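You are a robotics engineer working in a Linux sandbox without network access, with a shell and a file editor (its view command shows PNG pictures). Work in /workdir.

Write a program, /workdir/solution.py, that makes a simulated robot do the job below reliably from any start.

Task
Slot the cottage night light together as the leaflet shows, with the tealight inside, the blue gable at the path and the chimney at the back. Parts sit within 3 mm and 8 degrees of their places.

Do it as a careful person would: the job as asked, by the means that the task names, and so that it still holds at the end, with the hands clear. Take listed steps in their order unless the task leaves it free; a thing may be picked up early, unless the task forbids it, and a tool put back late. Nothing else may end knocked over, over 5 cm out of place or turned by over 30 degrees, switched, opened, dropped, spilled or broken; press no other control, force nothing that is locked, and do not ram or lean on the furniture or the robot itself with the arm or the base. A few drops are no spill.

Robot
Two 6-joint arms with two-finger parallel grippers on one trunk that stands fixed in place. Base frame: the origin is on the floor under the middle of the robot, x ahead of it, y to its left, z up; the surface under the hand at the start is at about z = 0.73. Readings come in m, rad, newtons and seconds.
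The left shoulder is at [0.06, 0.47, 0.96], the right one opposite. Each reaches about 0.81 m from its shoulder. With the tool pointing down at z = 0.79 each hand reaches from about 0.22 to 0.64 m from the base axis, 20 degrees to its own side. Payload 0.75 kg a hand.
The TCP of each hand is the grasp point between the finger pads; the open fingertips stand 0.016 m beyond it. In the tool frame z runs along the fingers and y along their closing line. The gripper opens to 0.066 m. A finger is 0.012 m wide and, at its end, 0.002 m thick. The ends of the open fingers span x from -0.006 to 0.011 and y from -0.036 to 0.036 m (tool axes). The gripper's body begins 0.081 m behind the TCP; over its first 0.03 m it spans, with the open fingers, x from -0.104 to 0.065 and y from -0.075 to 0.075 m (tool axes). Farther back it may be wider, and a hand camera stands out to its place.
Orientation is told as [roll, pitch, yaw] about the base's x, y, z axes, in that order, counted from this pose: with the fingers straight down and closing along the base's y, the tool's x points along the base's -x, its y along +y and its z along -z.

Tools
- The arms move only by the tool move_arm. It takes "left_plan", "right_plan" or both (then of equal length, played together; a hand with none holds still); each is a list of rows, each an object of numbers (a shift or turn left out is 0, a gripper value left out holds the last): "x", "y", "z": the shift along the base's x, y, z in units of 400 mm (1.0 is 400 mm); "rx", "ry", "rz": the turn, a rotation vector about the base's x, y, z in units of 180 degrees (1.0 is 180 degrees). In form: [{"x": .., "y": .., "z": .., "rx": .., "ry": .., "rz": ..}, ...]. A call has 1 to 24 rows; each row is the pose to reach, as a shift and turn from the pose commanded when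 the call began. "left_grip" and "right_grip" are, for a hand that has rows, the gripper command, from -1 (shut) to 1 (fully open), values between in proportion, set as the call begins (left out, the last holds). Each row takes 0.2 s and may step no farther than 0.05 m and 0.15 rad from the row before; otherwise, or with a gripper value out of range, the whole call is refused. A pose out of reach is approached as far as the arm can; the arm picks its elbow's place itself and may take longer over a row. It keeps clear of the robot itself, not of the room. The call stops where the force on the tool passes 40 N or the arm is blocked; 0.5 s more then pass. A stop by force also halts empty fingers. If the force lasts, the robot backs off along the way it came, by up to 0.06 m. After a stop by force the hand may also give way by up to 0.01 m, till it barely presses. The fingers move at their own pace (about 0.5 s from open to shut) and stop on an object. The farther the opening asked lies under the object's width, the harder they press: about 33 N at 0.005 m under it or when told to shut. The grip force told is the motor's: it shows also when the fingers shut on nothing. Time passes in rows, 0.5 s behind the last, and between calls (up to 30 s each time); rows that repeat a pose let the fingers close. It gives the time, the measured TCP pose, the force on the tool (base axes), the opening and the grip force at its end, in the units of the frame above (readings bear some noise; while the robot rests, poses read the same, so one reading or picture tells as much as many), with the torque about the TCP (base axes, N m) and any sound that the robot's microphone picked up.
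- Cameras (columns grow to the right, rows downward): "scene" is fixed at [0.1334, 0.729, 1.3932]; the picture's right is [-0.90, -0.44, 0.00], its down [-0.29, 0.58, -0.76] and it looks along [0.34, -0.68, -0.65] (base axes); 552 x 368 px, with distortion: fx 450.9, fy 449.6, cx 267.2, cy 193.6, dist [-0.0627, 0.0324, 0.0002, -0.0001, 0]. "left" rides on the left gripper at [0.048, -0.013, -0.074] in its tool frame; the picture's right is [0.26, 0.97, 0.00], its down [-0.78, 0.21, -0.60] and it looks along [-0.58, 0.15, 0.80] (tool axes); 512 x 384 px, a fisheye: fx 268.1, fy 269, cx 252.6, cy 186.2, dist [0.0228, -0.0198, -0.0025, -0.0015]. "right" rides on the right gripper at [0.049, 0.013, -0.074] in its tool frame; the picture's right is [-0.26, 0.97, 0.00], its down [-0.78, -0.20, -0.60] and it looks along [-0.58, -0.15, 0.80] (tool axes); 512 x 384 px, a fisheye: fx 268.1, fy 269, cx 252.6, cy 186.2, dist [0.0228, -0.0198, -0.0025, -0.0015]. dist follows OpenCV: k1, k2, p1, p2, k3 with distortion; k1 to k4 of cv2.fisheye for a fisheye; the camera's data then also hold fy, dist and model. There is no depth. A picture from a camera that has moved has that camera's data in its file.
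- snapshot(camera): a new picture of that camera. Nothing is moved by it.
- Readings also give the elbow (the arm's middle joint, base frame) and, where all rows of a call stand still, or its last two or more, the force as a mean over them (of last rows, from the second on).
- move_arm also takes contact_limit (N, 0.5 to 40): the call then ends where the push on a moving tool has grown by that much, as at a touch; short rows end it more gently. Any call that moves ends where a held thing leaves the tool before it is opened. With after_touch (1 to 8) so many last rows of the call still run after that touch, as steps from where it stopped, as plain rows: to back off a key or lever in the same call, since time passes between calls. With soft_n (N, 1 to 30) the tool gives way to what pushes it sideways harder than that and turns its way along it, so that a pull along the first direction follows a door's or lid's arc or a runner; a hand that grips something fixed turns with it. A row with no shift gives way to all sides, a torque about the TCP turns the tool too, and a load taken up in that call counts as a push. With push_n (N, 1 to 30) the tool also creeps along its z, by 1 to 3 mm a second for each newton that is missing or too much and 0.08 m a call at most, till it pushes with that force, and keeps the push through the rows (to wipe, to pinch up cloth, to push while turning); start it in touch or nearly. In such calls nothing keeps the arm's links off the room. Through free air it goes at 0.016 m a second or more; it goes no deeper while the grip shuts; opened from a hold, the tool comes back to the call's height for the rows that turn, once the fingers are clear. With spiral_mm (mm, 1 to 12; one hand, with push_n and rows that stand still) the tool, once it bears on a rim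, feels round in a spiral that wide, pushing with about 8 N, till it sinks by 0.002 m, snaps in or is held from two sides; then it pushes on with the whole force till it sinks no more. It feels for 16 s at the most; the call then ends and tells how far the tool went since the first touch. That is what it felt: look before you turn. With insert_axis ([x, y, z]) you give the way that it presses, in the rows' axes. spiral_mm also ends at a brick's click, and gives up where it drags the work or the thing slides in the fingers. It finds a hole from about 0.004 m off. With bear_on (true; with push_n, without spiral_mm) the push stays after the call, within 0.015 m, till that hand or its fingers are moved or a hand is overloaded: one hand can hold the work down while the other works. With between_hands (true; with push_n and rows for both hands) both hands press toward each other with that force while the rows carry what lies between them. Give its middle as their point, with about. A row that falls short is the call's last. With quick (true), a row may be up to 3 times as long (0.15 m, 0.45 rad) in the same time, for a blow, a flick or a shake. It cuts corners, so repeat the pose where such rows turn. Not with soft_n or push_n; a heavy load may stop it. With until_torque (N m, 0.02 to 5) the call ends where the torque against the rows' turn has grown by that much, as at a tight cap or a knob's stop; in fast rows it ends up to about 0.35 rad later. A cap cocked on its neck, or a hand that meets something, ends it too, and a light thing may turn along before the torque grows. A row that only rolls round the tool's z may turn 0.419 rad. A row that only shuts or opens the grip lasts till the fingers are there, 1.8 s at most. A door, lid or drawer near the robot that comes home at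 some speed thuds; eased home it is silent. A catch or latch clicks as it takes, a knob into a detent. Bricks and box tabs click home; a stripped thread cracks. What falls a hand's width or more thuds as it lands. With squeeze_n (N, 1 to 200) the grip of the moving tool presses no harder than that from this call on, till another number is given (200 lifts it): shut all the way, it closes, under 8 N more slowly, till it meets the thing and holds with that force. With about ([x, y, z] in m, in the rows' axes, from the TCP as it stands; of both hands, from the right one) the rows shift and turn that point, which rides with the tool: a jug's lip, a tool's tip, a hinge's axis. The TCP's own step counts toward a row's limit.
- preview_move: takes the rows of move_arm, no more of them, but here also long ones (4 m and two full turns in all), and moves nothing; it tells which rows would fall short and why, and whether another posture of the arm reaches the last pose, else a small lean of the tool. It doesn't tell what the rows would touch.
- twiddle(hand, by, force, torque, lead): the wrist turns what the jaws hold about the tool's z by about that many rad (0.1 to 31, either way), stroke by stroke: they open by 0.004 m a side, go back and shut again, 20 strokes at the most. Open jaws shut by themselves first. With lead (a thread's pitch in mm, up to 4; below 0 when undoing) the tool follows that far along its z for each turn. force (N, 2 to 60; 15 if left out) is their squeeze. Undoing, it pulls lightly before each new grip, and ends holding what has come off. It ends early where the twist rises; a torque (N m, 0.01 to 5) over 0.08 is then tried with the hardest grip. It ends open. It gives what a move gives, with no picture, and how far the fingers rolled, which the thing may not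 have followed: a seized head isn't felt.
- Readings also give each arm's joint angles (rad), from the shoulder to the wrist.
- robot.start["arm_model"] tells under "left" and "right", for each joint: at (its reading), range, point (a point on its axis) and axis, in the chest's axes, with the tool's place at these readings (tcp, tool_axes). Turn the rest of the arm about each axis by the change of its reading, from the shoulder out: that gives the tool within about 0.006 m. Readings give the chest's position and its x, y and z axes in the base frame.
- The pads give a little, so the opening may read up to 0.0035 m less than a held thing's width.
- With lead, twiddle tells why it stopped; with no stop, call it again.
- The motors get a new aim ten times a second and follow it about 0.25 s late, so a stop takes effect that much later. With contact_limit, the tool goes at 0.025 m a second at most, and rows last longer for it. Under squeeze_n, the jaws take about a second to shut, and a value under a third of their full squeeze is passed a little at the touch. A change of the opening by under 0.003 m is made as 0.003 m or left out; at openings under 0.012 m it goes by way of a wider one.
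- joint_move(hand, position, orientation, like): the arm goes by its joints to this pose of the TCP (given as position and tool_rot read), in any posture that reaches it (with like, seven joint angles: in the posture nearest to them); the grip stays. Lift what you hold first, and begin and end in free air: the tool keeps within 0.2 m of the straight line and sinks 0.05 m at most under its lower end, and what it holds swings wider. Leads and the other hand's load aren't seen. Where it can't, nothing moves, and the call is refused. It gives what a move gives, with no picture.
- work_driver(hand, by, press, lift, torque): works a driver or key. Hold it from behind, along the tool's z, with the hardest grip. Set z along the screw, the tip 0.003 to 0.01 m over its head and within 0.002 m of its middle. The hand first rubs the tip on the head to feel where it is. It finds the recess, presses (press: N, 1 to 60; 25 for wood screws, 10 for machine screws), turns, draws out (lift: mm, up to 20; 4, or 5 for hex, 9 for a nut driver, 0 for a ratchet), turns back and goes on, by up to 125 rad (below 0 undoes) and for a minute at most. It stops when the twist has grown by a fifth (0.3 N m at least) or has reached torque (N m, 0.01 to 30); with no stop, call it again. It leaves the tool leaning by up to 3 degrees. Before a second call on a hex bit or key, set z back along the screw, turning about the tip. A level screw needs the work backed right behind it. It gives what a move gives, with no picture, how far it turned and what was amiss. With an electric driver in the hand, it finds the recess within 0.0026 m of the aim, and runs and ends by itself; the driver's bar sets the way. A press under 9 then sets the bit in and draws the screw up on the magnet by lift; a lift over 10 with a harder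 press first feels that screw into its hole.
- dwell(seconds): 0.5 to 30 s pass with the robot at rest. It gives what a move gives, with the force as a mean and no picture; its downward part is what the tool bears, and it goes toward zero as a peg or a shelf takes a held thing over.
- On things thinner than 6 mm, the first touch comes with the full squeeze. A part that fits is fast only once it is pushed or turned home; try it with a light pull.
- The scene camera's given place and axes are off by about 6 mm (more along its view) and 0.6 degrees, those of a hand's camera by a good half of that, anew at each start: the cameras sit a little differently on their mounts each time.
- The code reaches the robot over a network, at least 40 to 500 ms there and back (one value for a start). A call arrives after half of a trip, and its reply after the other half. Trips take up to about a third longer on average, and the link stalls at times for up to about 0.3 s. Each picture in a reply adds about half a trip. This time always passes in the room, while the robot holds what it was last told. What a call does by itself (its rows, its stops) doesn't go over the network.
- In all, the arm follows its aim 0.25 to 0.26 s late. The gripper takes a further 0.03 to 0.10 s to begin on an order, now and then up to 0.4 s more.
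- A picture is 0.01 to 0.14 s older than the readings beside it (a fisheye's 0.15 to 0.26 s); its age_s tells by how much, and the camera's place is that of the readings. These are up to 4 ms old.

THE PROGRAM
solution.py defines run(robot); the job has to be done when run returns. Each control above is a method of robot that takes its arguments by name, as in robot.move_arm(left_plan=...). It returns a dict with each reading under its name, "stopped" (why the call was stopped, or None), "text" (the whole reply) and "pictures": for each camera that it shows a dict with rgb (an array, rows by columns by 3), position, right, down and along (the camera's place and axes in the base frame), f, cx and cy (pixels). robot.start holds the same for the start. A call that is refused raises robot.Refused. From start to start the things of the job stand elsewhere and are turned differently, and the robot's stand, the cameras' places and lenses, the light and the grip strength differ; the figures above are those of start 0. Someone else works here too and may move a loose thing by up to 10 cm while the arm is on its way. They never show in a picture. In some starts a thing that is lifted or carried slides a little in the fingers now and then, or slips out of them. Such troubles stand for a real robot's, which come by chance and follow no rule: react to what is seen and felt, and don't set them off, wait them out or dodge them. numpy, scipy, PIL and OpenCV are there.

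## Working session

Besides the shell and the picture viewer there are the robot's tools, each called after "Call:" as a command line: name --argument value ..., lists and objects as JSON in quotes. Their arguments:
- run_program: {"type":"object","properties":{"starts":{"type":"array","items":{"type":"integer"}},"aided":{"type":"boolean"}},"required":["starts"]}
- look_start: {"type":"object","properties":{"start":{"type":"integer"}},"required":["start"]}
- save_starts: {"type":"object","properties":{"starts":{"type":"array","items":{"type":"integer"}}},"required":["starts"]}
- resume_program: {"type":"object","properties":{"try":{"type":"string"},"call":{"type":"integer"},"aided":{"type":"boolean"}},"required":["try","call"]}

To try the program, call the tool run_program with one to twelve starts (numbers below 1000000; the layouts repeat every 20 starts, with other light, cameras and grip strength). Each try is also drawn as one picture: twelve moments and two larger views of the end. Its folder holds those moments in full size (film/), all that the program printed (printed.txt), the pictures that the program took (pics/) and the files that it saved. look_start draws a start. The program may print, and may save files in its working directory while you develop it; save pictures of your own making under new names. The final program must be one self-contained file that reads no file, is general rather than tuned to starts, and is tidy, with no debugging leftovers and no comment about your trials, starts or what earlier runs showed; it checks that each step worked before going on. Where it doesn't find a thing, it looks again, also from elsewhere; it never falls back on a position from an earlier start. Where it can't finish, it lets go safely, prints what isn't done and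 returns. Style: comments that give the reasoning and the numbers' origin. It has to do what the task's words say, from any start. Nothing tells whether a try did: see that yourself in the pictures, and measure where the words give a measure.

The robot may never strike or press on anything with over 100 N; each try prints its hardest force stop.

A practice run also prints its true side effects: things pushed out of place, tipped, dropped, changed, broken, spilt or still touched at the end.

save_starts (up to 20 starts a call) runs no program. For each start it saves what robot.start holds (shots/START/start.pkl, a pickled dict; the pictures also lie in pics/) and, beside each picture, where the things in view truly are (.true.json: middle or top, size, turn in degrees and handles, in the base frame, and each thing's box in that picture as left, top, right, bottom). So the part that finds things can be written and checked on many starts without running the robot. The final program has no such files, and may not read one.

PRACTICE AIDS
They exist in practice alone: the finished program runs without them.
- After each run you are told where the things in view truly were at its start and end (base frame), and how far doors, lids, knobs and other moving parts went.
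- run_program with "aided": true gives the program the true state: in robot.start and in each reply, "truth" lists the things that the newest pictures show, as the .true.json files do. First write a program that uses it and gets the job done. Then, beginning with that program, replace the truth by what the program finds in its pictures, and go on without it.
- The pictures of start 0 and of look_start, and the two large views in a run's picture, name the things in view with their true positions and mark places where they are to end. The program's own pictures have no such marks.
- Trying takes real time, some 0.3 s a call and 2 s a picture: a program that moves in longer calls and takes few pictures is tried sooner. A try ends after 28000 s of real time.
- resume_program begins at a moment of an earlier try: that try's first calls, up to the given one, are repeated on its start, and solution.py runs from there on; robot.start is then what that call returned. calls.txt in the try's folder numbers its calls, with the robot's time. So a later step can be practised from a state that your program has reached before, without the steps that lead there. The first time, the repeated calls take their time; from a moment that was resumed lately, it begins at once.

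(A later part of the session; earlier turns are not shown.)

```bash
cd /workdir; cat src/60_plan.py
```

```text
# ---------------------------------------------------------------------------------------------
# Planning: which hand holds a thing how, so that it can both take it and set it down
# ---------------------------------------------------------------------------------------------

HOVER = 0.014  # how far above a thing the fingertips pause for a look
CARRIED = 0.022  # and how far above its mates a part does, which may have slid in the fingers


def strain(hand, poses, upright=2):
    """Rates tool poses; near the ends of its joints or of its reach the arm is less exact."""
    angles = hand.angles_for(poses)
    near_ends = (np.exp((LOWEST - angles) / 0.12) + np.exp((angles - HIGHEST) / 0.12)).sum(-1)
    stretched = np.exp((norm(links(angles)[2]) - STRETCH) / 0.015)
    cost = near_ends + stretched + 0.1 * np.abs(angles[..., 3]) + 0.03 * np.abs(angles[..., 5]) + upright * (1 + poses[..., 2, 2])
    return np.where(allowed(angles, 0.02), cost, np.inf)


def tools_of(grasps):
    return np.array([grasp.tool for grasp in grasps]).reshape(-1, 4, 4)


def way_out(thing, T, grasp, axial=False):
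    """The way by which the fingers come to the thing at T and leave it, and how long that is up to the hovering.

    It is as near to straight up as their closing line allows; for a makeshift grasp it is their own axis.
    """
    tool = T @ grasp.tool
    way = -tool[:3, 2] if axial or grasp.makeshift else unit(UP - tool[2, 1] * tool[:3, 1])
    return way, ((carry(T, thing.shape.corners) - carry(tool, PINCH)) @ way).max() + HOVER


def shaft(hand, tool, way, length, opening, obstacles):
    """The least gap around the hand on a straight way from a tool pose; -1 if it can't go that way."""
    path = hand.angles_for(np.array([shifted(tool, far * way) for far in np.linspace(0, length, int(length / 0.015) + 2)]))
    if not allowed(path, 0.01).all():
        return -1.0
    return min(Room.gap(hand.solids(angles, opening), obstacles) for angles in path)


def crowding(gap):
    """Rates a gap; the hand is placed to about a millimetre."""
    return np.inf if gap < 0.0011 else 0.004 / gap


def room_to_put(room, hand, part, grasp, goal):
    way, length = way_out(part, goal, grasp)
    return shaft(hand, goal @ grasp.tool, way, max(length, part.entry + CARRIED), grasp.opening, room.solids([part]) + room.fixtures())


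def off_centre(grasps):
    """Held beside its middle, a part turns more easily."""
    return 12 * norm(carry(tools_of(grasps), [PINCH])[:, 0, :2])


def choose(room, part, goals=None, dislike=0):
    """The hand, the grasp and the one of the goals (poses of the part, with a cost for each) that suit best, or None.

    Without goals it is only to be picked up, to be passed to the other hand.
    """
    start, obstacles = part.pose(), room.solids([part]) + room.fixtures()
    askew = np.abs((start @ tools_of(part.grasps))[:, 2, 1])  # of the closing line; best is level
    grasps = [grasp for grasp, slope in zip(part.grasps, askew) if slope < 0.75 and (goals is None or not grasp.makeshift)]
    if not grasps or goals is not None and not len(goals):
        return None
    takes = start @ tools_of(grasps)
    costs = np.array([strain(hand, takes) + 3 * np.abs(takes[:, 2, 1]) for hand in room.hands])[:, None]
    if goals is None:
        costs += [0 if grasp.makeshift else 2 for grasp in grasps]
    else:
        usable = np.isfinite(costs).any((0, 1))
        grasps, takes, costs = [grasp for grasp, use in zip(grasps, usable) if use], takes[usable], costs[..., usable]
        puts = np.array(goals)[:, None] @ tools_of(grasps)
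        costs = costs + [strain(hand, puts) for hand in room.hands] + off_centre(grasps) + np.reshape(dislike, (-1, 1))
    costs += room.random.uniform(0, 0.3 * part.failures, costs.shape)  # after a failure, try it another way
    checked = {}

    def once(hand, tool, gap):
        key = hand, tuple(tool.round(4).ravel())  # a round part has the same tool poses many times over
        if key not in checked:
            checked[key] = crowding(gap())
        return checked[key]

    best, least = None, np.inf
    for index in np.argsort(costs, axis=None):
        h, g, k = np.unravel_index(index, costs.shape)
        hand, grasp, cost = room.hands[h], grasps[k], costs[h, g, k]
        if cost >= least - 0.2 or len(checked) > (400 if best is None else 60):
            break
        cost += once(hand, takes[k], lambda: shaft(hand, takes[k], *way_out(part, start, grasp), grasp.opening, obstacles))
        if cost < least and goals is not None:
            cost += once(hand, puts[g, k], lambda: room_to_put(room, hand, part, grasp, goals[g]))
        if cost < least:
            best, least = (hand, grasp, g), cost
    return best


def best_goal(room, hand, part, grasp, goals):
    """Which of the goals the hand can best take the part to with this grasp, or None.

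    A gap may be a millimetre narrower here than it had to be when the grasp was chosen.
    """
    costs = strain(hand, np.array(goals).reshape(-1, 4, 4) @ grasp.tool)
    costs[np.argsort(costs)[24:]] = np.inf
    for g in np.nonzero(np.isfinite(costs))[0]:
        costs[g] += crowding(room_to_put(room, hand, part, grasp, goals[g]) + 0.001)
    return np.argmin(costs) if np.isfinite(costs).any() else None


def seats(room, part):
    return room.base.pose() @ part.seat @ part.twins


def slotting_grasps(room, hand, part):
    """The grasps with which this hand can slot the part in, best first."""
    grasps, goals = [grasp for grasp in part.grasps if not grasp.makeshift], seats(room, part)
    costs = strain(hand, goals[:, None] @ tools_of(grasps)) + off_centre(grasps)
    for k in np.argsort(costs.min(0))[:np.isfinite(costs.min(0)).sum()]:
        if room_to_put(room, hand, part, grasps[k], goals[np.argmin(costs[:, k])]) > 0.002:
            yield grasps[k]


def both_fit(hand, part, first, second):
    """Whether two hands can hold the part with these grasps, and each come and go along its fingers."""
    def sweep(grasp):
        way, length = way_out(part, np.eye(4), grasp, axial=True)
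        return [solid for far in (0, length / 2, length) for solid in hand.gripper(shifted(grasp.tool, far * way), grasp.opening)]
    return all(clearance(sweep(moving), hand.gripper(still.tool, still.width)) > 0.004 for moving, still in ((first, second), (second, first)))


def meeting(room, giver, grasp):
    """A pose in the air at which the other hand can take the held part with this grasp, or None."""
    part, taker, count = giver.held, giver.partner, 6000
    poses = np.tile(np.eye(4), (count, 1, 1))
    poses[:, :3, :3] = Rotation.from_quat(room.random.normal(size=(count, 4))).as_matrix()
    poses[:, :3, 3] = room.random.uniform((0.3, -0.1, 0.8), (0.47, 0.1, 1.0), (count, 3)) - poses[:, :3, :3] @ part.shape.middle
    legs = [(hand, its, *way_out(part, np.eye(4), its, axial=True)) for hand, its in ((giver, giver.grasp), (taker, grasp))]
    costs = sum(strain(hand, poses @ shifted(its.tool, far * way), 0) for hand, its, way, length in legs for far in (0, length + 0.01))
    costs += 8 * poses[:, 2, 3]  # low down, a fall does least harm
    obstacles = room.solids() + room.fixtures()
    for T in poses[np.argsort(costs)[:min(40, np.isfinite(costs).sum())]]:
        arms = [[solid for far in (0, length) for solid in hand.solids(hand.angles_for(T @ shifted(its.tool, far * way)), its.opening)]
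                for hand, its, way, length in legs]
        if room.gap(arms[0] + arms[1] + [(part.shape, T)], obstacles) > 0.02 and all(
                clearance(one[3:5] + one[8:], other) > 0.02 for one, other in (arms, arms[::-1])):
            return T
    return None


def passing(room, giver):
    """The grasp with which the other hand should take over the held part, and where.

    If it can't slot the part in with any that is free, it holds it so that the giver can take it back.
    """
    part, taker = giver.held, giver.partner
    direct = (grasp for grasp in slotting_grasps(room, taker, part) if both_fit(giver, part, giver.grasp, grasp))
    wanted = [grasp for hand in (giver, taker) for grasp in islice(slotting_grasps(room, hand, part), 0, 40, 8)]
    spare = [grasp for grasp in room.random.permutation(part.grasps) if grasp.makeshift]
    relayed = (grasp for grasp in spare if both_fit(giver, part, giver.grasp, grasp) and any(both_fit(giver, part, grasp, last) for last in wanted))
    for grasp in chain(islice(direct, 12), islice(relayed, 30)):
        T = meeting(room, giver, grasp)
        if T is not None:
            return grasp, T
    raise Trouble(f"no way to pass the {part.name} to the other hand")


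def base_gap(way, body):
    """How near the base comes to a body, seen from above, on a way that is given as its poses."""
    points = (carry(body.pose(), body.shape.probes) - way[:, None, :3, 3]) @ way[:, :3, :3]
    return (np.abs(points[..., :2]) - (0.12, 0.08)).max(-1).min(-1)


def building_site(room):
    """Where the base has to lie for the arms to reach all its slots from above: close to the robot,
    its path to the right, and as far to the left as the rack there allows, up to y = 0.05."""
    sites = np.array([flat(0.345, y, TABLE + BASE_HEIGHT) for y in np.arange(0.05, -0.03, -0.002)])
    return sites[np.argmax(base_gap(sites, room.racks[0]) > 0.009)]


def loose_parts(room):
    return [part for part in room.parts if part.known and not (part.racked or part.seated or any(hand.held is part for hand in room.hands))]


def base_way(room):
    """The base's poses on its way to the site. It is turned where there is most room for that."""
    start, site = room.base.pose(), building_site(room)
    best, least = None, np.inf
    for x, y in [start[:2, 3], site[:2, 3], *product((0.35, 0.38, 0.41), np.arange(-0.08, 0.1, 0.01))]:
        stops = [start, shifted(start, (x - start[0, 3], y - start[1, 3], 0)), flat(x, y, site[2, 3]), site]
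        lengths = [distance + 0.12 * angle for distance, angle in map(apart, stops, stops[1:])]
        way = np.array([between(a, b, share) for a, b, length in zip(stops, stops[1:], lengths)
                        for share in np.linspace(0, 1, int(length / 0.012) + 2)[1:]])
        gaps = np.min([base_gap(way, rack) for rack in room.racks], axis=0)
        ends = np.minimum(norm(way[:, :2, 3] - start[:2, 3]), norm(way[:, :2, 3] - site[:2, 3]))
        cost = (sum(lengths) + 2 * max(x - 0.41, 0) * lengths[1] / 0.05 + 30 * (np.minimum(0.02, 0.008 + 0.3 * ends) - gaps).max().clip(0)
                + 0.15 * sum(base_gap(way, part).min() < 0.02 for part in loose_parts(room)))
        if cost < least:
            best, least = way, cost
    return best


def base_hold(room, way):
    """The free hand and the grasp that can take the base farthest along its way, and how far that is."""
    base, obstacles = room.base, room.solids([room.base]) + room.fixtures()
    tools = np.concatenate([base.pose()[None], way])[:, None] @ tools_of(base.grasps)
    options = []
    for hand in room.hands:
        costs = np.maximum.accumulate(strain(hand, tools))
        counts = (costs < 2).sum(0) - 1
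        options += [(costs[count, k] + 0.002 / (grasp.opening - grasp.width) - 0.2 * count + room.random.uniform(0, 0.3 * base.failures),
                     count, hand, k) for k, (grasp, count) in enumerate(zip(base.grasps, counts)) if count > 0 and not hand.held]
    for _, count, hand, k in sorted(options, key=lambda option: option[0])[:60]:
        grasp = base.grasps[k]
        if shaft(hand, tools[0, k], UP, 0.03, grasp.opening, obstacles) > 0.003 and all(
                Room.gap(hand.solids(hand.angles_for(T), grasp.width), obstacles) > 0.004 for T in tools[1:count + 1, k]):
            return hand, grasp, count
    raise Trouble("no way to take hold of the base")


def free_spots(room, part, down, way, spins):
    """Poses in which the part rests with that side down: on level ground, and off the base's way."""
    rest = resting(part, down)
    rim = carry(rest, part.shape.corners) * (1, 1, 0)
    rim = rim[ConvexHull(rim[:, :2]).vertices]
    rim = np.vstack([rim + 0.008 * unit(rim), 0.5 * rim])
    spots = np.array([flat(x, y) @ spin for x, y in product(np.arange(0.3, 0.62, 0.02), np.arange(-0.46, 0.47, 0.02))
                      for spin in spins])
    points = carry(spots, rim)
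    heights = floor(room, points.reshape(-1, 3)).reshape(len(spots), -1)
    free = (np.ptp(heights, axis=1) == 0) & (points[..., 0].min(1) > 0.28)  # the table's edge may be at 0.265
    free &= norm(carry(room.racks[1].pose(), RACK_HOLE)[:2] - spots[:, :2, 3]) > norm(rim).max() + 0.004
    for T in way:
        free &= (np.abs(carry(inv(T), points)[..., :2]) > (0.14, 0.1)).any(-1).all(-1)
    spots[:, 2, 3] = heights[:, 0]
    return spots[free] @ rest


def roomiest(room, part, spots, costs, count):
    """The best of these spots and their costs, with more for little room around them."""
    order = np.argsort(costs)[:min(600, np.isfinite(costs).sum())]
    others = room.solids([part] + room.racks) + room.fixtures()
    gaps = np.array([clearance([(part.shape, T)], others) for T in spots[order]]).clip(1e-6)
    costs = costs[order] + np.where(gaps > 0.015, 0.03 / gaps, np.inf)
    best = np.argsort(costs)[:min(count, np.isfinite(costs).sum())]
    return spots[order[best]], costs[best]


def parking_spots(room, part, way):
    """Upright poses near the part from which it can go on to its seat, and a cost for each."""
    spots = free_spots(room, part, -UP, way, SPINS[:1] if part.round else SPINS)
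    goals = building_site(room) @ part.seat @ part.twins
    tools = tools_of([grasp for grasp in part.grasps if grasp.tool[2, 2] < -0.5 and not grasp.makeshift])
    onward = np.min([(strain(hand, spots[:, None] @ tools) + strain(hand, goals[:, None] @ tools).min(0)).min(1)
                     for hand in room.hands], axis=0)
    spots, costs = roomiest(room, part, spots, onward + 3 * norm(spots[:, :3, 3] - part.middle()), 12 if part.round else 200)
    return (spots[:, None] @ part.twins).reshape(-1, 4, 4), np.repeat(costs, len(part.twins))
```

```bash
cd /workdir; cat src/65_work.py
```

```text
# ---------------------------------------------------------------------------------------------
# Taking hold of things, passing them on, and moving the base
# ---------------------------------------------------------------------------------------------

GRIPPED = spread(1.5, 0.15, 1.5, 0.3, 2, 0.3)  # in the tool's axes: the fingers centre and square what they hold
SLID = spread(4, 0.1, 4, 0.2, 6, 0.2)  # how far it may slide between them while it is carried


def look(room, hands, wanted):
    """Corrects the belief by a picture from each of these hands; tells which of the wanted things showed."""
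    for hand in hands:
        hand.relax()
    return room.see([hand.snapshot() for hand in hands], wanted + [finger for hand in hands for finger in hand.fingers])


def withdraw(hand, length, way=UP):
    """Straight up or out, and slowly over the first 0.012 m, where slots and fingers are still engaged."""
    start = hand.pose()
    lengths = np.unique(np.minimum(np.r_[0.003, 0.006, 0.009, np.arange(0.012, length + 0.01, 0.01)], length))
    path = hand.angles_for(np.array([shifted(start, far * way) for far in lengths]))
    path = path[np.logical_and.accumulate(allowed(path, -0.04))]
    if len(path):
        hand.follow(path)


def come_down(room, hand, thing, grasp):
    """Brings the fingers to the grasp, after a look from just before it whether the thing is still there."""
    offered = hand.partner.held is thing
    obstacles = room.solids() + room.fixtures() + (hand.partner.solids() + hand.partner.load() if offered else [])
    way, length = way_out(thing, thing.pose(), grasp, offered)
    hovers = hand.angles_for(np.array([shifted(thing.pose() @ grasp.tool, far * way) for far in np.arange(length, 0.16, 0.005)]))
    hover = next((angles for angles in hovers if allowed(angles) and room.gap(hand.arrived(angles), obstacles) > 0.008), None)
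    if hover is None:
        raise Trouble(f"no room to open the fingers above the {thing.name}")
    room.travel(hand, hover, may_ask=not offered)
    if not look(room, room.hands if offered else [hand], [thing]).get(thing):
        thing.known = offered
        raise Trouble(f"the {thing.name} isn't where it was")
    tool = thing.pose() @ grasp.tool
    way, length = way_out(thing, thing.pose(), grasp, offered)
    hand.grip(grasp.opening)
    hand.follow(hand.line(shifted(tool, (length - 0.005) * way)))
    hand.settle(shifted(tool, (length - 0.01) * way), PINCH, 0.6)
    if length > 0.024:
        hand.follow(hand.line(shifted(tool, 0.005 * way), 0.008))
    hand.settle(tool, PINCH, 0.8)
    if grasp.makeshift and not offered:  # a panel that lies flat needs the fingertips right on the ground
        hand.settle(shifted(tool, -0.003 * way), PINCH, 0.8, force=2.5)
    if (hand.pose() - tool)[:3, 3] @ way > (0.001 if grasp.makeshift and not offered else 0.003):
        withdraw(hand, length, way)
        raise Trouble(f"the fingers met something on their way to the {thing.name}")


def holds(hand):
    """The pads give a little: plywood of 0.004 m reads as 0.0026 m or more."""
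    return hand.opening > 0.7 * hand.grasp.width - 0.001


def let_go(hand, thing, axial=False):
    way, length = way_out(thing, thing.pose(), hand.grasp, axial)
    hand.relax()
    hand.grip(max(hand.grasp.opening, hand.opening + 0.003))
    hand.held = None
    withdraw(hand, length, way)


def take(room, hand, thing, grasp):
    """Comes down on a thing and grips it; from then on it rides with the tool."""
    come_down(room, hand, thing, grasp)
    hand.relax()
    hand.grip(0, squeeze_n=thing.squeeze)
    hand.grasp, found = grasp, hand.opening
    if not holds(hand) or found > grasp.width + 0.002:
        let_go(hand, thing, hand.partner.held is thing)
        thing.loosen(NUDGED)
        raise Trouble(f"the fingers closed to {found / MM:.0f} mm on the {thing.name}")
    off = as_six(inv(hand.pose()) @ thing.pose() @ grasp.tool)
    thing.attach(hand.tool, nudge(off * (1, 0, 1, 0, 1, 0)) @ inv(grasp.tool), np.zeros(6))
    thing.loosen(GRIPPED, hand.pose())


def engaged(room, part):
    """Whether the part is past the last gate of its seat."""
    place = (inv(room.base.pose() @ part.seat) @ part.pose())[:3, 3]
    return norm(place[:2]) < 0.008 and place[2] < part.gates[-1] - 0.003


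def pick(room, hand, part, grasp):
    take(room, hand, part, grasp)
    hand.held = part
    if part.racked:
        part.racked = False
        part.home[0].loosen(NUDGED)
    if not engaged(room, part):  # one that only sits askew is set straight where it is
        withdraw(hand, 0.03)


def check_hold(room, hand):
    """Looks how far the held part has slid in the fingers."""
    part = hand.held
    part.loosen(SLID, hand.pose())
    if not look(room, [hand], [part]).get(part, True):
        raise Trouble(f"the {part.name} doesn't show in the fingers")


def set_down(room, hand, goal):
    part = hand.held
    room.travel(hand, hand.angles_for(shifted(goal, 0.03 * UP) @ inv(part.local)))
    check_hold(room, hand)
    for height in (0.012, 0.004, -0.006):
        hand.settle(shifted(goal, height * UP) @ inv(part.local), carry(part.local, part.shape.middle), 1, force=2.5)
    stand(room, part, shifted(goal, (part.pose() - goal)[:3, 3] * (1, 1, 0)), 2, 3)
    let_go(hand, part)


def hand_over(room, giver):
    """The other hand takes the held part, in a way that brings it nearer to being slotted in."""
    part, taker = giver.held, giver.partner
    grasp, T = passing(room, giver)
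    room.travel(giver, giver.angles_for(T @ inv(part.local)))
    part.loosen(SLID, giver.pose())
    take(room, taker, part, grasp)
    taker.held = part
    let_go(giver, part, axial=True)
    room.go_home(giver, may_ask=False)


def drag_base(room, way):
    """Slides the base along its way, as far as one hold allows."""
    base = room.base
    hand, grasp, count = base_hold(room, way)
    room.make_way(hand, hand.angles_for(way[:count] @ grasp.tool))
    take(room, hand, base, grasp)
    path = hand.angles_for(way[:count] @ inv(base.local))
    try:
        hand.follow([angles for a, b in zip([hand.angles, *path], path) for angles in ((a + b) / 2, b)], rest=2)
        for _ in range(3):
            # The arm is soft and stays behind by what the base's friction takes, so it is led on by that.
            if apart(base.pose(), way[count - 1])[0] > 0.002:
                hand.send([hand.command + 0.9 * (path[-1] - hand.angles)] * 2)
    finally:
        stand(room, base, flat(*base.pose()[:2, 3], TABLE + BASE_HEIGHT, yaw_of(base.pose())))
        base.loosen(spread(0, 0, 0, 0, 0, 4), hand.pose())  # it turns between the fingertips
        let_go(hand, base)
        base.known = still_there(room, base)


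# ---------------------------------------------------------------------------------------------
# Slotting a part in
# ---------------------------------------------------------------------------------------------

# The lead-ins of tabs and slots forgive about 1.4 mm. Where that isn't enough, these offsets are tried in turn.
PECKS = [(0, 0), (0, 0), (0.7, 0.7), (-0.7, -0.7), (0.7, -0.7), (-0.7, 0.7), (0, 1.5), (0, -1.5)]


def aim(room, part, height):
    """Where the part has to be at this height above its seat. Its mates lean a little in their slots;
    it goes with them on the way in, and draws them straight at the end."""
    T = shifted(room.base.pose() @ part.seat, height * UP)
    offs = [carry(mate.pose() @ inv(room.base.pose() @ mate.seat), T[:3, 3]) - T[:3, 3] for mate in part.mates]
    return shifted(T, np.mean(offs, axis=0) * (1, 1, 0)) if offs and height > 0 else T


def foot(part):
    """The middle of the part's lowest edge, in its own frame."""
    return part.shape.corners[:, 2].min() * UP * (part.name != "roof")


def misfit(room, part):
    """How far the part is from its place, as a share of the 3 mm and 8 degrees that are allowed."""
    T = inv(room.base.pose() @ part.seat) @ part.pose()
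    angle = tilt_of(T) if part.round else norm(rot_vector(T[:3, :3]))
    return max(norm(carry(T, part.shape.middle) - part.shape.middle) / 0.003, angle / (8 * DEG))


def post_watcher(room, hand, part):
    """Sets the other hand's camera where it sees the part go in; tells which hands can look."""
    tools = [aim(room, part, height) @ inv(part.local) for height in (0, part.entry + CARRIED)]
    others = [solid for T in tools for solid in hand.solids(hand.angles_for(T))]
    points = part.shape.points[::len(part.shape.points) // 40 + 1]
    points = np.vstack([carry(aim(room, part, height), points) for height in (0, part.entry)])
    bearing = aim(room, part, 0)[:3, :3] @ rot((35 + 50 * part.failures) * DEG * UP) @ X  # after a failure, from another side
    for distances in ((0.12, 0.2), (0.2, 0.32)):
        angles = room.viewpoint(hand.partner, points, distances, from_above(30, bearing, 0.5), [room.base], others)
        if angles is not None:
            room.travel(hand.partner, angles, may_ask=False)
            return room.hands
    return [hand]


def slot_in(room, hand):
    base, part = room.base, hand.held
    gates = [] if engaged(room, part) else part.gates
    if len(gates):
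        room.travel(hand, hand.angles_for(aim(room, part, part.entry + CARRIED) @ inv(part.local)))
    hands = post_watcher(room, hand, part)

    def height():
        return (carry(inv(base.pose()) @ part.pose(), foot(part)) - carry(part.seat, foot(part)))[2]

    def bring(level, aside=(0, 0), force=4):
        goal = aim(room, part, level) @ at(*aside)
        hand.settle(goal @ inv(part.local), carry(part.local, foot(part)), force=force)

    def watch(doubt):
        """A look, after allowing for what a touch may have shifted."""
        part.loosen(doubt, hand.pose())
        base.loosen(0.3 * NUDGED)
        for mate in part.mates:
            mate.loosen(0.5 * IN_SLOT)
        seen = look(room, hands, [part, base, *part.mates])
        for thing in (base, part):
            if not seen.get(thing):
                thing.known = thing is hand.held
                raise Trouble(f"the {thing.name} doesn't show where it should")

    watch(SLID if len(gates) else GRIPPED)
    if not len(gates):
        bring(0)
    for gate in gates:
        bring(gate + 0.005)
        for aside in PECKS:
            watch(0.5 * GRIPPED)
            bring(gate + 0.002, aside)
            bring(gate - 0.005, aside)
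            if height() < gate - 0.003:
                break
            withdraw(hand, gate + 0.005 - height())
        else:
            raise Trouble(f"the {part.name} doesn't go in")
    for force in (3.5, 6, 10):  # no harder than it takes: the harder the arm presses, the more it pushes aside
        bring(-0.002, force=force)
        watch(GRIPPED)
        if height() < 0.0013:
            break
    else:
        raise Trouble(f"the {part.name} sticks {height() / MM:.0f} mm above its place")
    part.attach(base, part.seat, IN_SLOT)
    part.seated = True
    let_go(hand, part)
    watch(np.zeros(6))
    room.inspected &= misfit(room, part) < 0.7
```

```bash
cd /workdir; cat src/70_job.py; cat dev/hooks.py dev/x5.py dev/cfg.py
```

```text
# ---------------------------------------------------------------------------------------------
# The job
# ---------------------------------------------------------------------------------------------

PATIENCE = 6  # so many steps may fail for one part


def wake_up(room):
    """The fingers in the first pictures show how each camera sits on its mount."""
    for hand in room.hands:
        room.see([hand.develop(hand.robot.start["pictures"][hand.name]["rgb"])], hand.fingers)
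        hand.take_over()
    for hand in room.hands:
        hand.follow(hand.line(shifted(hand.pose(), (0, 0.06 * hand.side, 0))))
        room.see([hand.snapshot()], hand.fingers)


def survey(room):
    """Finds everything, and learns the errors of the arms and their cameras on the way."""
    room.go_home(room.right)
    search(room, [room.base], (0.46, 0.04))
    for hand, rack in zip(room.hands, room.racks):
        # The base's slots make it the best mark; each view has the wrist at other angles.
        for turn in range(5):
            bearing = rot(turn * 72 * DEG * UP) @ X
            points = outline([room.base])
            angles = room.viewpoint(hand, points, (0.2, 0.28), from_above((75, 45)[turn % 2], bearing), roam=True)
            if angles is not None:
                room.travel(hand, angles)
                room.see([hand.snapshot()], [room.base] + hand.fingers)
        search(room, [rack], (0.42, 0.32 * hand.side))
        room.go_home(hand)
    search(room, [part for part in room.parts if not part.racked], LOOKOUTS[0])
    room.margin, room.surveyed = 0.014, True


def find_again(room, thing):
    """Looks for a thing that didn't show in its place; a panel in a rack may have gone with the rack."""
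    thing.known = still_there(room, thing)
    if not thing.known:
        if thing.racked and not still_there(room, thing.home[0]):
            thing = thing.home[0]
        thing.racked = thing.seated = False
        search(room, [thing], thing.middle(), fallen=True)


def inspect(room):
    """Looks the work over from all round. What is missing or askew has to be done again."""
    parts = [part for part in room.parts[1:] if part.seated]  # the tealight is out of sight, in its recess
    verdicts = []
    for part in parts:
        part.loosen(KNOCKED)
    room.base.loosen(NUDGED)
    for turn in range(4 if parts else 0):
        hand, bearing = room.hands[turn % 2], rot((45 + 90 * (turn // 2)) * DEG * UP) @ X
        picture = room.view(hand, outline(parts), (0.2, 0.28), from_above(35, bearing), parts)
        verdicts.append(room.see([picture], [room.base] + parts))
    shown = [part for part in parts if any(verdict.get(part) for verdict in verdicts)]
    for part in parts:
        if part not in shown and any(part in verdict for verdict in verdicts) and not any(part in other.mates for other in shown):
            find_again(room, part)
    room.inspected = True
    askew = next((part for part in parts if part.seated and misfit(room, part) > 0.7 + 0.05 * part.failures), None)
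    if askew:
        # A part that others are slotted onto is set straight by the last of them; the pot is too loose for that.
        part = [part for part in parts if part is askew or askew in part.mates and not part.round][-1]
        print(f"the {askew.name} sits askew")
        part.seated = False
        askew.failures += 1
        if askew.failures > PATIENCE:
            raise Hopeless(f"the {askew.name} stays askew")


def park(room, part, way):
    """Takes a part to a free spot, from which it can go on to its seat; tells whether that could be done."""
    goals, dislike = parking_spots(room, part, way)
    plan = choose(room, part, goals, dislike)
    if plan:
        hand, grasp, k = plan
        pick(room, hand, part, grasp)
        set_down(room, hand, goals[k])
    return bool(plan)


def fetch(room, part):
    """Picks the part up to slot it in. Failing that it is moved to a better spot, or picked up in any way."""
    plan = choose(room, part, seats(room, part))
    if not plan and not part.home and not engaged(room, part) and park(room, part, room.base.pose()[None]):
        return
    plan = plan or choose(room, part)
    if not plan:
        raise Trouble(f"no way to take hold of the {part.name}")
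    pick(room, plan[0], part, plan[1])


def put_away(room, hand):
    """Puts the held part back into its rack or, if it has none or is held in a makeshift way, onto a free spot."""
    part, grasp = hand.held, hand.grasp
    if part.home and not grasp.makeshift:
        goals = part.home[0].pose() @ part.home[1] @ part.twins
    else:
        down = part.downs[np.argmax(part.downs @ grasp.tool[:3, 2])]
        spots = free_spots(room, part, down, base_way(room), SPINS)
        goals, _ = roomiest(room, part, spots, strain(hand, spots @ grasp.tool), 24)
    k = best_goal(room, hand, part, grasp, goals)
    if k is None:
        return hand_over(room, hand)
    set_down(room, hand, goals[k])


def deliver(room, hand):
    """Slots the held part in, or passes it on if that can't be done with this grasp."""
    part = hand.held
    k = None if hand.grasp.makeshift else best_goal(room, hand, part, hand.grasp, seats(room, part))
    if k is None:
        return hand_over(room, hand)
    if not engaged(room, part):
        part.seat = part.seat @ part.twins[k]
    slot_in(room, hand)


def bring_base(room):
    """One step toward having the base at its site."""
    way = base_way(room)
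    for part in loose_parts(room):
        if base_gap(way, part).min() < 0.02:
            if not park(room, part, way):
                raise Trouble(f"the {part.name} is in the way of the base")
            return
    drag_base(room, way)


def next_step(room, part):
    """Does what is needed next to get this part into its place; part is None when all are in."""
    if not room.surveyed:
        return survey(room)
    holder = next((hand for hand in room.hands if hand.held), None)
    lost = [thing for thing in room.things if not thing.known]
    distance, angle = apart(room.base.pose(), building_site(room))
    begun = any(other.seated for other in room.parts)  # then the base is only brought back if it has gone far
    astray = distance > (0.025 if begun else 0.012) or angle > (12 if begun else 5) * DEG
    if lost:
        find_again(room, lost[0])
    elif holder:
        (deliver if holder.held is part and not astray else put_away)(room, holder)
    elif not room.inspected:
        inspect(room)
    elif astray:
        bring_base(room)
    else:
        fetch(room, part)


def recover(room):
    """After a step went wrong: notes what has been dropped, and draws the hands up out of whatever they are in."""
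    for hand in room.hands:
        part = hand.held
        if part and not (holds(hand) and part.parent is hand.tool):
            hand.held = None
            if part.parent is hand.tool:
                part.attach(room.table, inv(room.table.pose()) @ laid_down(room, part, part.pose()), np.zeros(6))
                part.known = False
        if not hand.held and hand.squeeze > 5:
            hand.grip(max(hand.opening + 0.004, 0.012))
        for height in np.arange(0, 0.1, 0.01):
            angles = hand.angles_for(shifted(hand.pose(), height * UP))
            if room.gap(hand.solids(angles) + hand.load(angles), room.solids()) > 0.008:
                break
        if height:
            withdraw(hand, height)


def build(room):
    troubled = False
    for _ in range(12 * len(room.parts)):
        part = next((part for part in room.parts if not part.seated), None)
        if part is None and room.inspected:
            return
        try:
            if troubled:
                recover(room)
            troubled = False
            next_step(room, part)
            if part and all(other.seated for other in room.parts):
                room.inspected = False
        except Trouble as trouble:
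            print(trouble)
            troubled, room.inspected = True, False
            culprit = part or room.base
            culprit.failures += 1
            if culprit.failures > PATIENCE:
                raise Hopeless(f"too many tries failed for the {culprit.name}") from None
    raise Hopeless("the steps lead nowhere")


def leave(room):
    """Lets go safely of what is still held, and takes the hands away from the work."""
    for _ in range(4):
        try:
            recover(room)
            for hand in room.hands:
                if hand.held:
                    put_away(room, hand)
            if not any(hand.held for hand in room.hands):
                for hand in room.hands:
                    room.go_home(hand)
                return
        except Trouble as trouble:
            print(trouble)


def run(robot):
    room = Room(robot)
    try:
        wake_up(room)
        build(room)
        print("The night light is put together.")
    except (Trouble, Hopeless) as reason:
        print(f"Not done, as {reason}. Not in place:", ", ".join(part.name for part in room.parts if not part.seated))
    leave(room)


# ===== development hooks (never part of the final file) =====
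import pickle, time, traceback
np.set_printoptions(linewidth=200,suppress=True,precision=2)
LOGF=open('log.txt','w'); CALLS=[]; MOVES=[]; TRUTH={}; COUNT=[0]; DRAW=[True]
def log(*a): print('[%d]'%len(CALLS),*a,file=LOGF,flush=True)
class Recorder:
    def __init__(s,robot):
        s.r=robot; s.start=robot.start; s.Refused=robot.Refused; s.note(robot.start)
    def note(s,o):
        if o.get('truth'): tr=o['truth']; tr=tr['things'] if isinstance(tr,dict) else tr; TRUTH['now']=tr; TRUTH.setdefault('all',[]).extend(tr)
    def __getattr__(s,name):
        def call(**kw):
            try: o=getattr(s.r,name)(**kw)
            except s.Refused as e: CALLS.append((name,kw,str(e))); log('REFUSED',name,e); raise
            s.note(o); c=dict(o)
            if c.get('pictures'): c['pictures']={k:{**v,'rgb':cv2.imencode('.png',v['rgb'])[1]} for k,v in c['pictures'].items()}
            CALLS.append((name,kw,c))
            if o.get('stopped') and name!='snapshot': log('STOPPED',o['stopped'])
            for line in o['text'].split('\n'):
                if 'sound' in line or 'heard' in line: log('SOUND',line)
            return o
        return call
def draw(fit,i=0,s=1.5):
    pc=fit.pictures[i]; im=cv2.resize(pc.rgb.clip(0,255).astype(np.uint8),None,fx=s,fy=s,interpolation=cv2.INTER_CUBIC); first=0
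    for b,e in fit.found:
        if e.picture is pc:
            for uv,h in zip(e.uv,fit.hits[first:first+len(e.uv)]):
                cv2.circle(im,tuple(np.round(((uv+.5)*s-.5)*16).astype(int)),11,(0,255,255) if h else (255,0,255),-1,cv2.LINE_AA,4)
        first+=len(e.uv)
    return np.ascontiguousarray(im[::-1,::-1])
def show(fit,tag):
    COUNT[0]+=1
    log('fit%03d'%COUNT[0],tag,' '.join('%s %.2f(%d)'%(b.name[:6],fit.support(b),fit.count(b)[1]) for b in fit.wanted if b.name!='finger'),'chi %.1f'%(fit.x@fit.x))
    if DRAW[0]: cv2.imwrite('f%03d.jpg'%COUNT[0],np.hstack([draw(fit,i) for i in range(len(fit.pictures))])[...,::-1],[1,88])
_accept=Fit.accept
def accept(s): show(s,'ok'); _accept(s)
Fit.accept=accept
_send=Hand.send
def send(s,commands,**o):
    a=s.angles; c0=s.command; r=_send(s,commands,**o); MOVES.append((s.name,len(CALLS),a,c0,np.array(commands),s.angles,s.opening,o,s.bias.copy())); return r
Hand.send=send
def mm(T): return np.r_[T[:3,3]*1e3,rot_vector(T[:3,:3])/DEG]
def traced(f,fmt=lambda *a,**k:''):
    def g(*a,**k):
        t=time.process_time(); log('>',f.__name__,fmt(*a,**k))
        try: r=f(*a,**k)
        except Trouble as e: log('<',f.__name__,'TROUBLE',e); raise
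        log('<',f.__name__,r if isinstance(r,(bool,float,np.bool_)) else '','%.1fs'%(time.process_time()-t)); return r
    return g
examine=traced(examine,lambda room,th,spot,d:'%s %s'%(th.name,spot*1e3))
search=traced(search,lambda room,th,near,**k:[t.name for t in th])
_hints=hints
def hints(room,pc,th,downs):
    S=_hints(room,pc,th,downs); log('  hints',th.name,' '.join('%.2f(%d,%d)'%(w,*p[:2]*1e3) for w,p in S)); return S
NAMES={'base':'cottage base','left rack':'wall board','right rack':'roof board','tealight':'battery tealight','blue gable':'door gable','side wall':'side wall panel','roof':'cottage roof','snowman':'snowman figure','fence':'picket fence'}
def versus(th,key='now'):
    c=[t for t in TRUTH.get(key,[]) if t['name']==NAMES.get(th.name,th.name)]
    if not c or not th.known: return '%s known=%s'%(th.name,th.known)
    t=min(c,key=lambda t:norm(th.middle()-t['centre']))
    return '%s off %s yaw %.1f tilt %.1f/%s'%(th.name,((th.middle()-t['centre'])*1e3).round(1),wrap(yaw_of(th.pose())-t['yaw']*DEG)/DEG,tilt_of(th.pose())/DEG,t.get('tilt'))
def dev_run(body,robot):
    r=Recorder(robot); t=time.time()
    try: body(r)
    except Exception: log(traceback.format_exc()); print(traceback.format_exc()[-600:])
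    finally: log('cpu',time.process_time(),'wall',time.time()-t); pickle.dump(dict(start=r.start,calls=CALLS,moves=MOVES,states=STATES),open('rec.pkl','wb'))
STATES={}; ROOM=[None]
_room_init=Room.__init__
def room_init(s,robot): _room_init(s,robot); ROOM[0]=s
Room.__init__=room_init
def dump_state():
    room=ROOM[0]; F=room.belief.frames; ix=lambda f:None if f is None else F.index(f)
    STATES[len(CALLS)]=dict(cov=room.belief.covariance.astype(np.float32),frames=[(ix(f.parent),f.local,getattr(f,'known',None),getattr(f,'seated',None)) for f in F],
        hands=[(h.angles,h.opening,list(h.casts),ix(h.held),h.command,h.bias.copy()) for h in room.hands],room=(room.ahead,room.aside,room.margin),slots=[ix(p) for p in room.parts if p.racked],seats=[p.seat for p in room.parts],
        grasps=[h.grasp and vars(h.grasp) for h in room.hands],flags=(room.surveyed,room.inspected))
_snapshot=Hand.snapshot
def snapshot(s): p=_snapshot(s); dump_state(); return p
Hand.snapshot=snapshot

def resume(robot,run,k):
    """The room as it was after snapshot call k of that run."""
    R=pickle.load(open('/workdir/runs/%s/rec.pkl'%run,'rb')); robot.start=R['start']; room=Room(robot); S=R['states'][k]; F=room.belief.frames
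    room.belief.covariance=np.pad(S['cov'].astype(float),(0,6*len(F)-len(S['cov'])))
    for f,(p,l,kn,se) in zip(F,S['frames']):
        f.parent=None if p is None else F[p]; f.local=l
        if kn is not None: f.known=kn
        if se is not None: f.seated=se
    for h,(a,o,c,held,cmd,b) in zip(room.hands,S['hands']): h.chain.angles=a; h.opening=o; h.casts=list(c); h.held=None if held is None else F[held]; h.command=cmd; h.bias=b.copy()
    room.ahead,room.aside,room.margin=S['room']
    for p in room.parts: p.racked=F.index(p) in S['slots']
    room.surveyed,room.inspected=S.get('flags',(True,True))
    for h,g in zip(room.hands,S.get('grasps',[])): h.grasp=g and Grasp(**g)
    for p,T in zip(room.parts,S.get('seats',[])):
        if p.seated or any(h.held is p for h in room.hands): p.seat=T
    CALLS.extend([('old',{},{})]*k); return room
def mark(room,tag):
    room.left.snapshot(); log('MARK',tag)
for _n,_f in dict(come_down=lambda room,h,th,g:'%s %s lean %.0f%s'%(h.name,th.name,np.arccos(-(th.pose()@g.tool)[2,2])/DEG,' makeshift w%.0f'%(g.width*1e3) if g.makeshift else ''),drag_base=lambda room,w:len(w)).items():
    globals()[_n]=traced(globals()[_n],_f)
_settle=Hand.settle
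def settle(s,T,tip,within=.5,force=4):
    n=len(CALLS); m=lambda:np.r_[(carry(T,tip)-carry(s.pose(),tip))*1e3,rot_vector(T[:3,:3]@s.pose()[:3,:3].T)/DEG]
    a=m(); _settle(s,T,tip,within,force); log('  settle' if not s.held or s.pressing()<force else '  pressed',len(CALLS)-n,'calls',a[:3].round(1),'->',m().round(1),'p%.1f'%s.pressing())
Hand.settle=settle
def offs(p):
    if p is None: return ''
    room=ROOM[0]; z=(inv(room.base.pose())@p.pose())[2,3]-p.seat[2,3]; T=inv(shifted(aim(room,p,z),-z*UP))@p.pose(); return 'off %s %s'%(((carry(T,foot(p))-foot(p))*1e3).round(1),(rot_vector(T[:3,:3])/DEG).round(1))
_look=look
def look(room,hands,wanted):
    r=_look(room,hands,wanted); p=wanted[0]
    if any(h.held is p for h in hands) or p.parent is room.base: log('  look',offs(p),'sd',(p.doubt(room.base)*[1e3,1e3,1e3,57,57,57]).round(1))
    return r
slot_in=traced(slot_in,lambda room,h:'%s %s'%(h.name,h.held.name))
_grip=Hand.grip
def grip(s,o,**k):
    a=s.pose(); _grip(s,o,**k)
    if o<.06: log('  grip %.1f -> %.1f'%(o*1e3,s.opening*1e3),'moved',mm(inv(a)@s.pose())[:3].round(1))
Hand.grip=grip

_next=next_step
def next_step(room,part):
    if room.surveyed and not any(h.held for h in room.hands): mark(room,'step '+(part.name if part else 'end'))
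    try: _next(room,part)
    except Trouble as e: log('FAILED',part and part.name,e); raise
    if part and part.seated:
        log('SEATED',versus(part),'|',versus(room.base),'misfit %.2f'%misfit(room,part))
        if room.parts.index(part)+1>=UPTO and UPTO<14: raise Hopeless('UPTO')
for _n in ('park','set_down','find_again','hand_over','put_away','still_there','passing','leave'): globals()[_n]=traced(globals()[_n],lambda room,*a:' '.join(x.name for x in a if hasattr(x,'name')))
_inspect=inspect
def inspect(room):
    log('> inspect'); _inspect(room); log('INSPECTED',' '.join('%s%.1f'%(p.name[:3],3*misfit(room,p)) for p in room.parts if p.seated))
_slot_in=slot_in
def slot_in(room,hand):
    FIRST[0]=(hand,hand.held,hand.held.local); _slot_in(room,hand)
FIRST=[None]; _look2=look
def look(room,hands,wanted):
    r=_look2(room,hands,wanted)
    if FIRST[0]:
        h,p,L=FIRST[0]; FIRST[0]=None; P=carry(inv(L),PINCH); log('  SLIDE',p.name,((carry(p.local,P)-PINCH)*1e3).round(1),(rot_vector(p.local[:3,:3]@L[:3,:3].T)/DEG).round(1))
    return r
_whole=run
def run(robot):
    if not FROM: return _whole(robot)
    room=resume(robot,*FROM)
    try: build(room); print('done')
    except Hopeless as e: print(e)
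    leave(room)
FROM=None; UPTO=14
```

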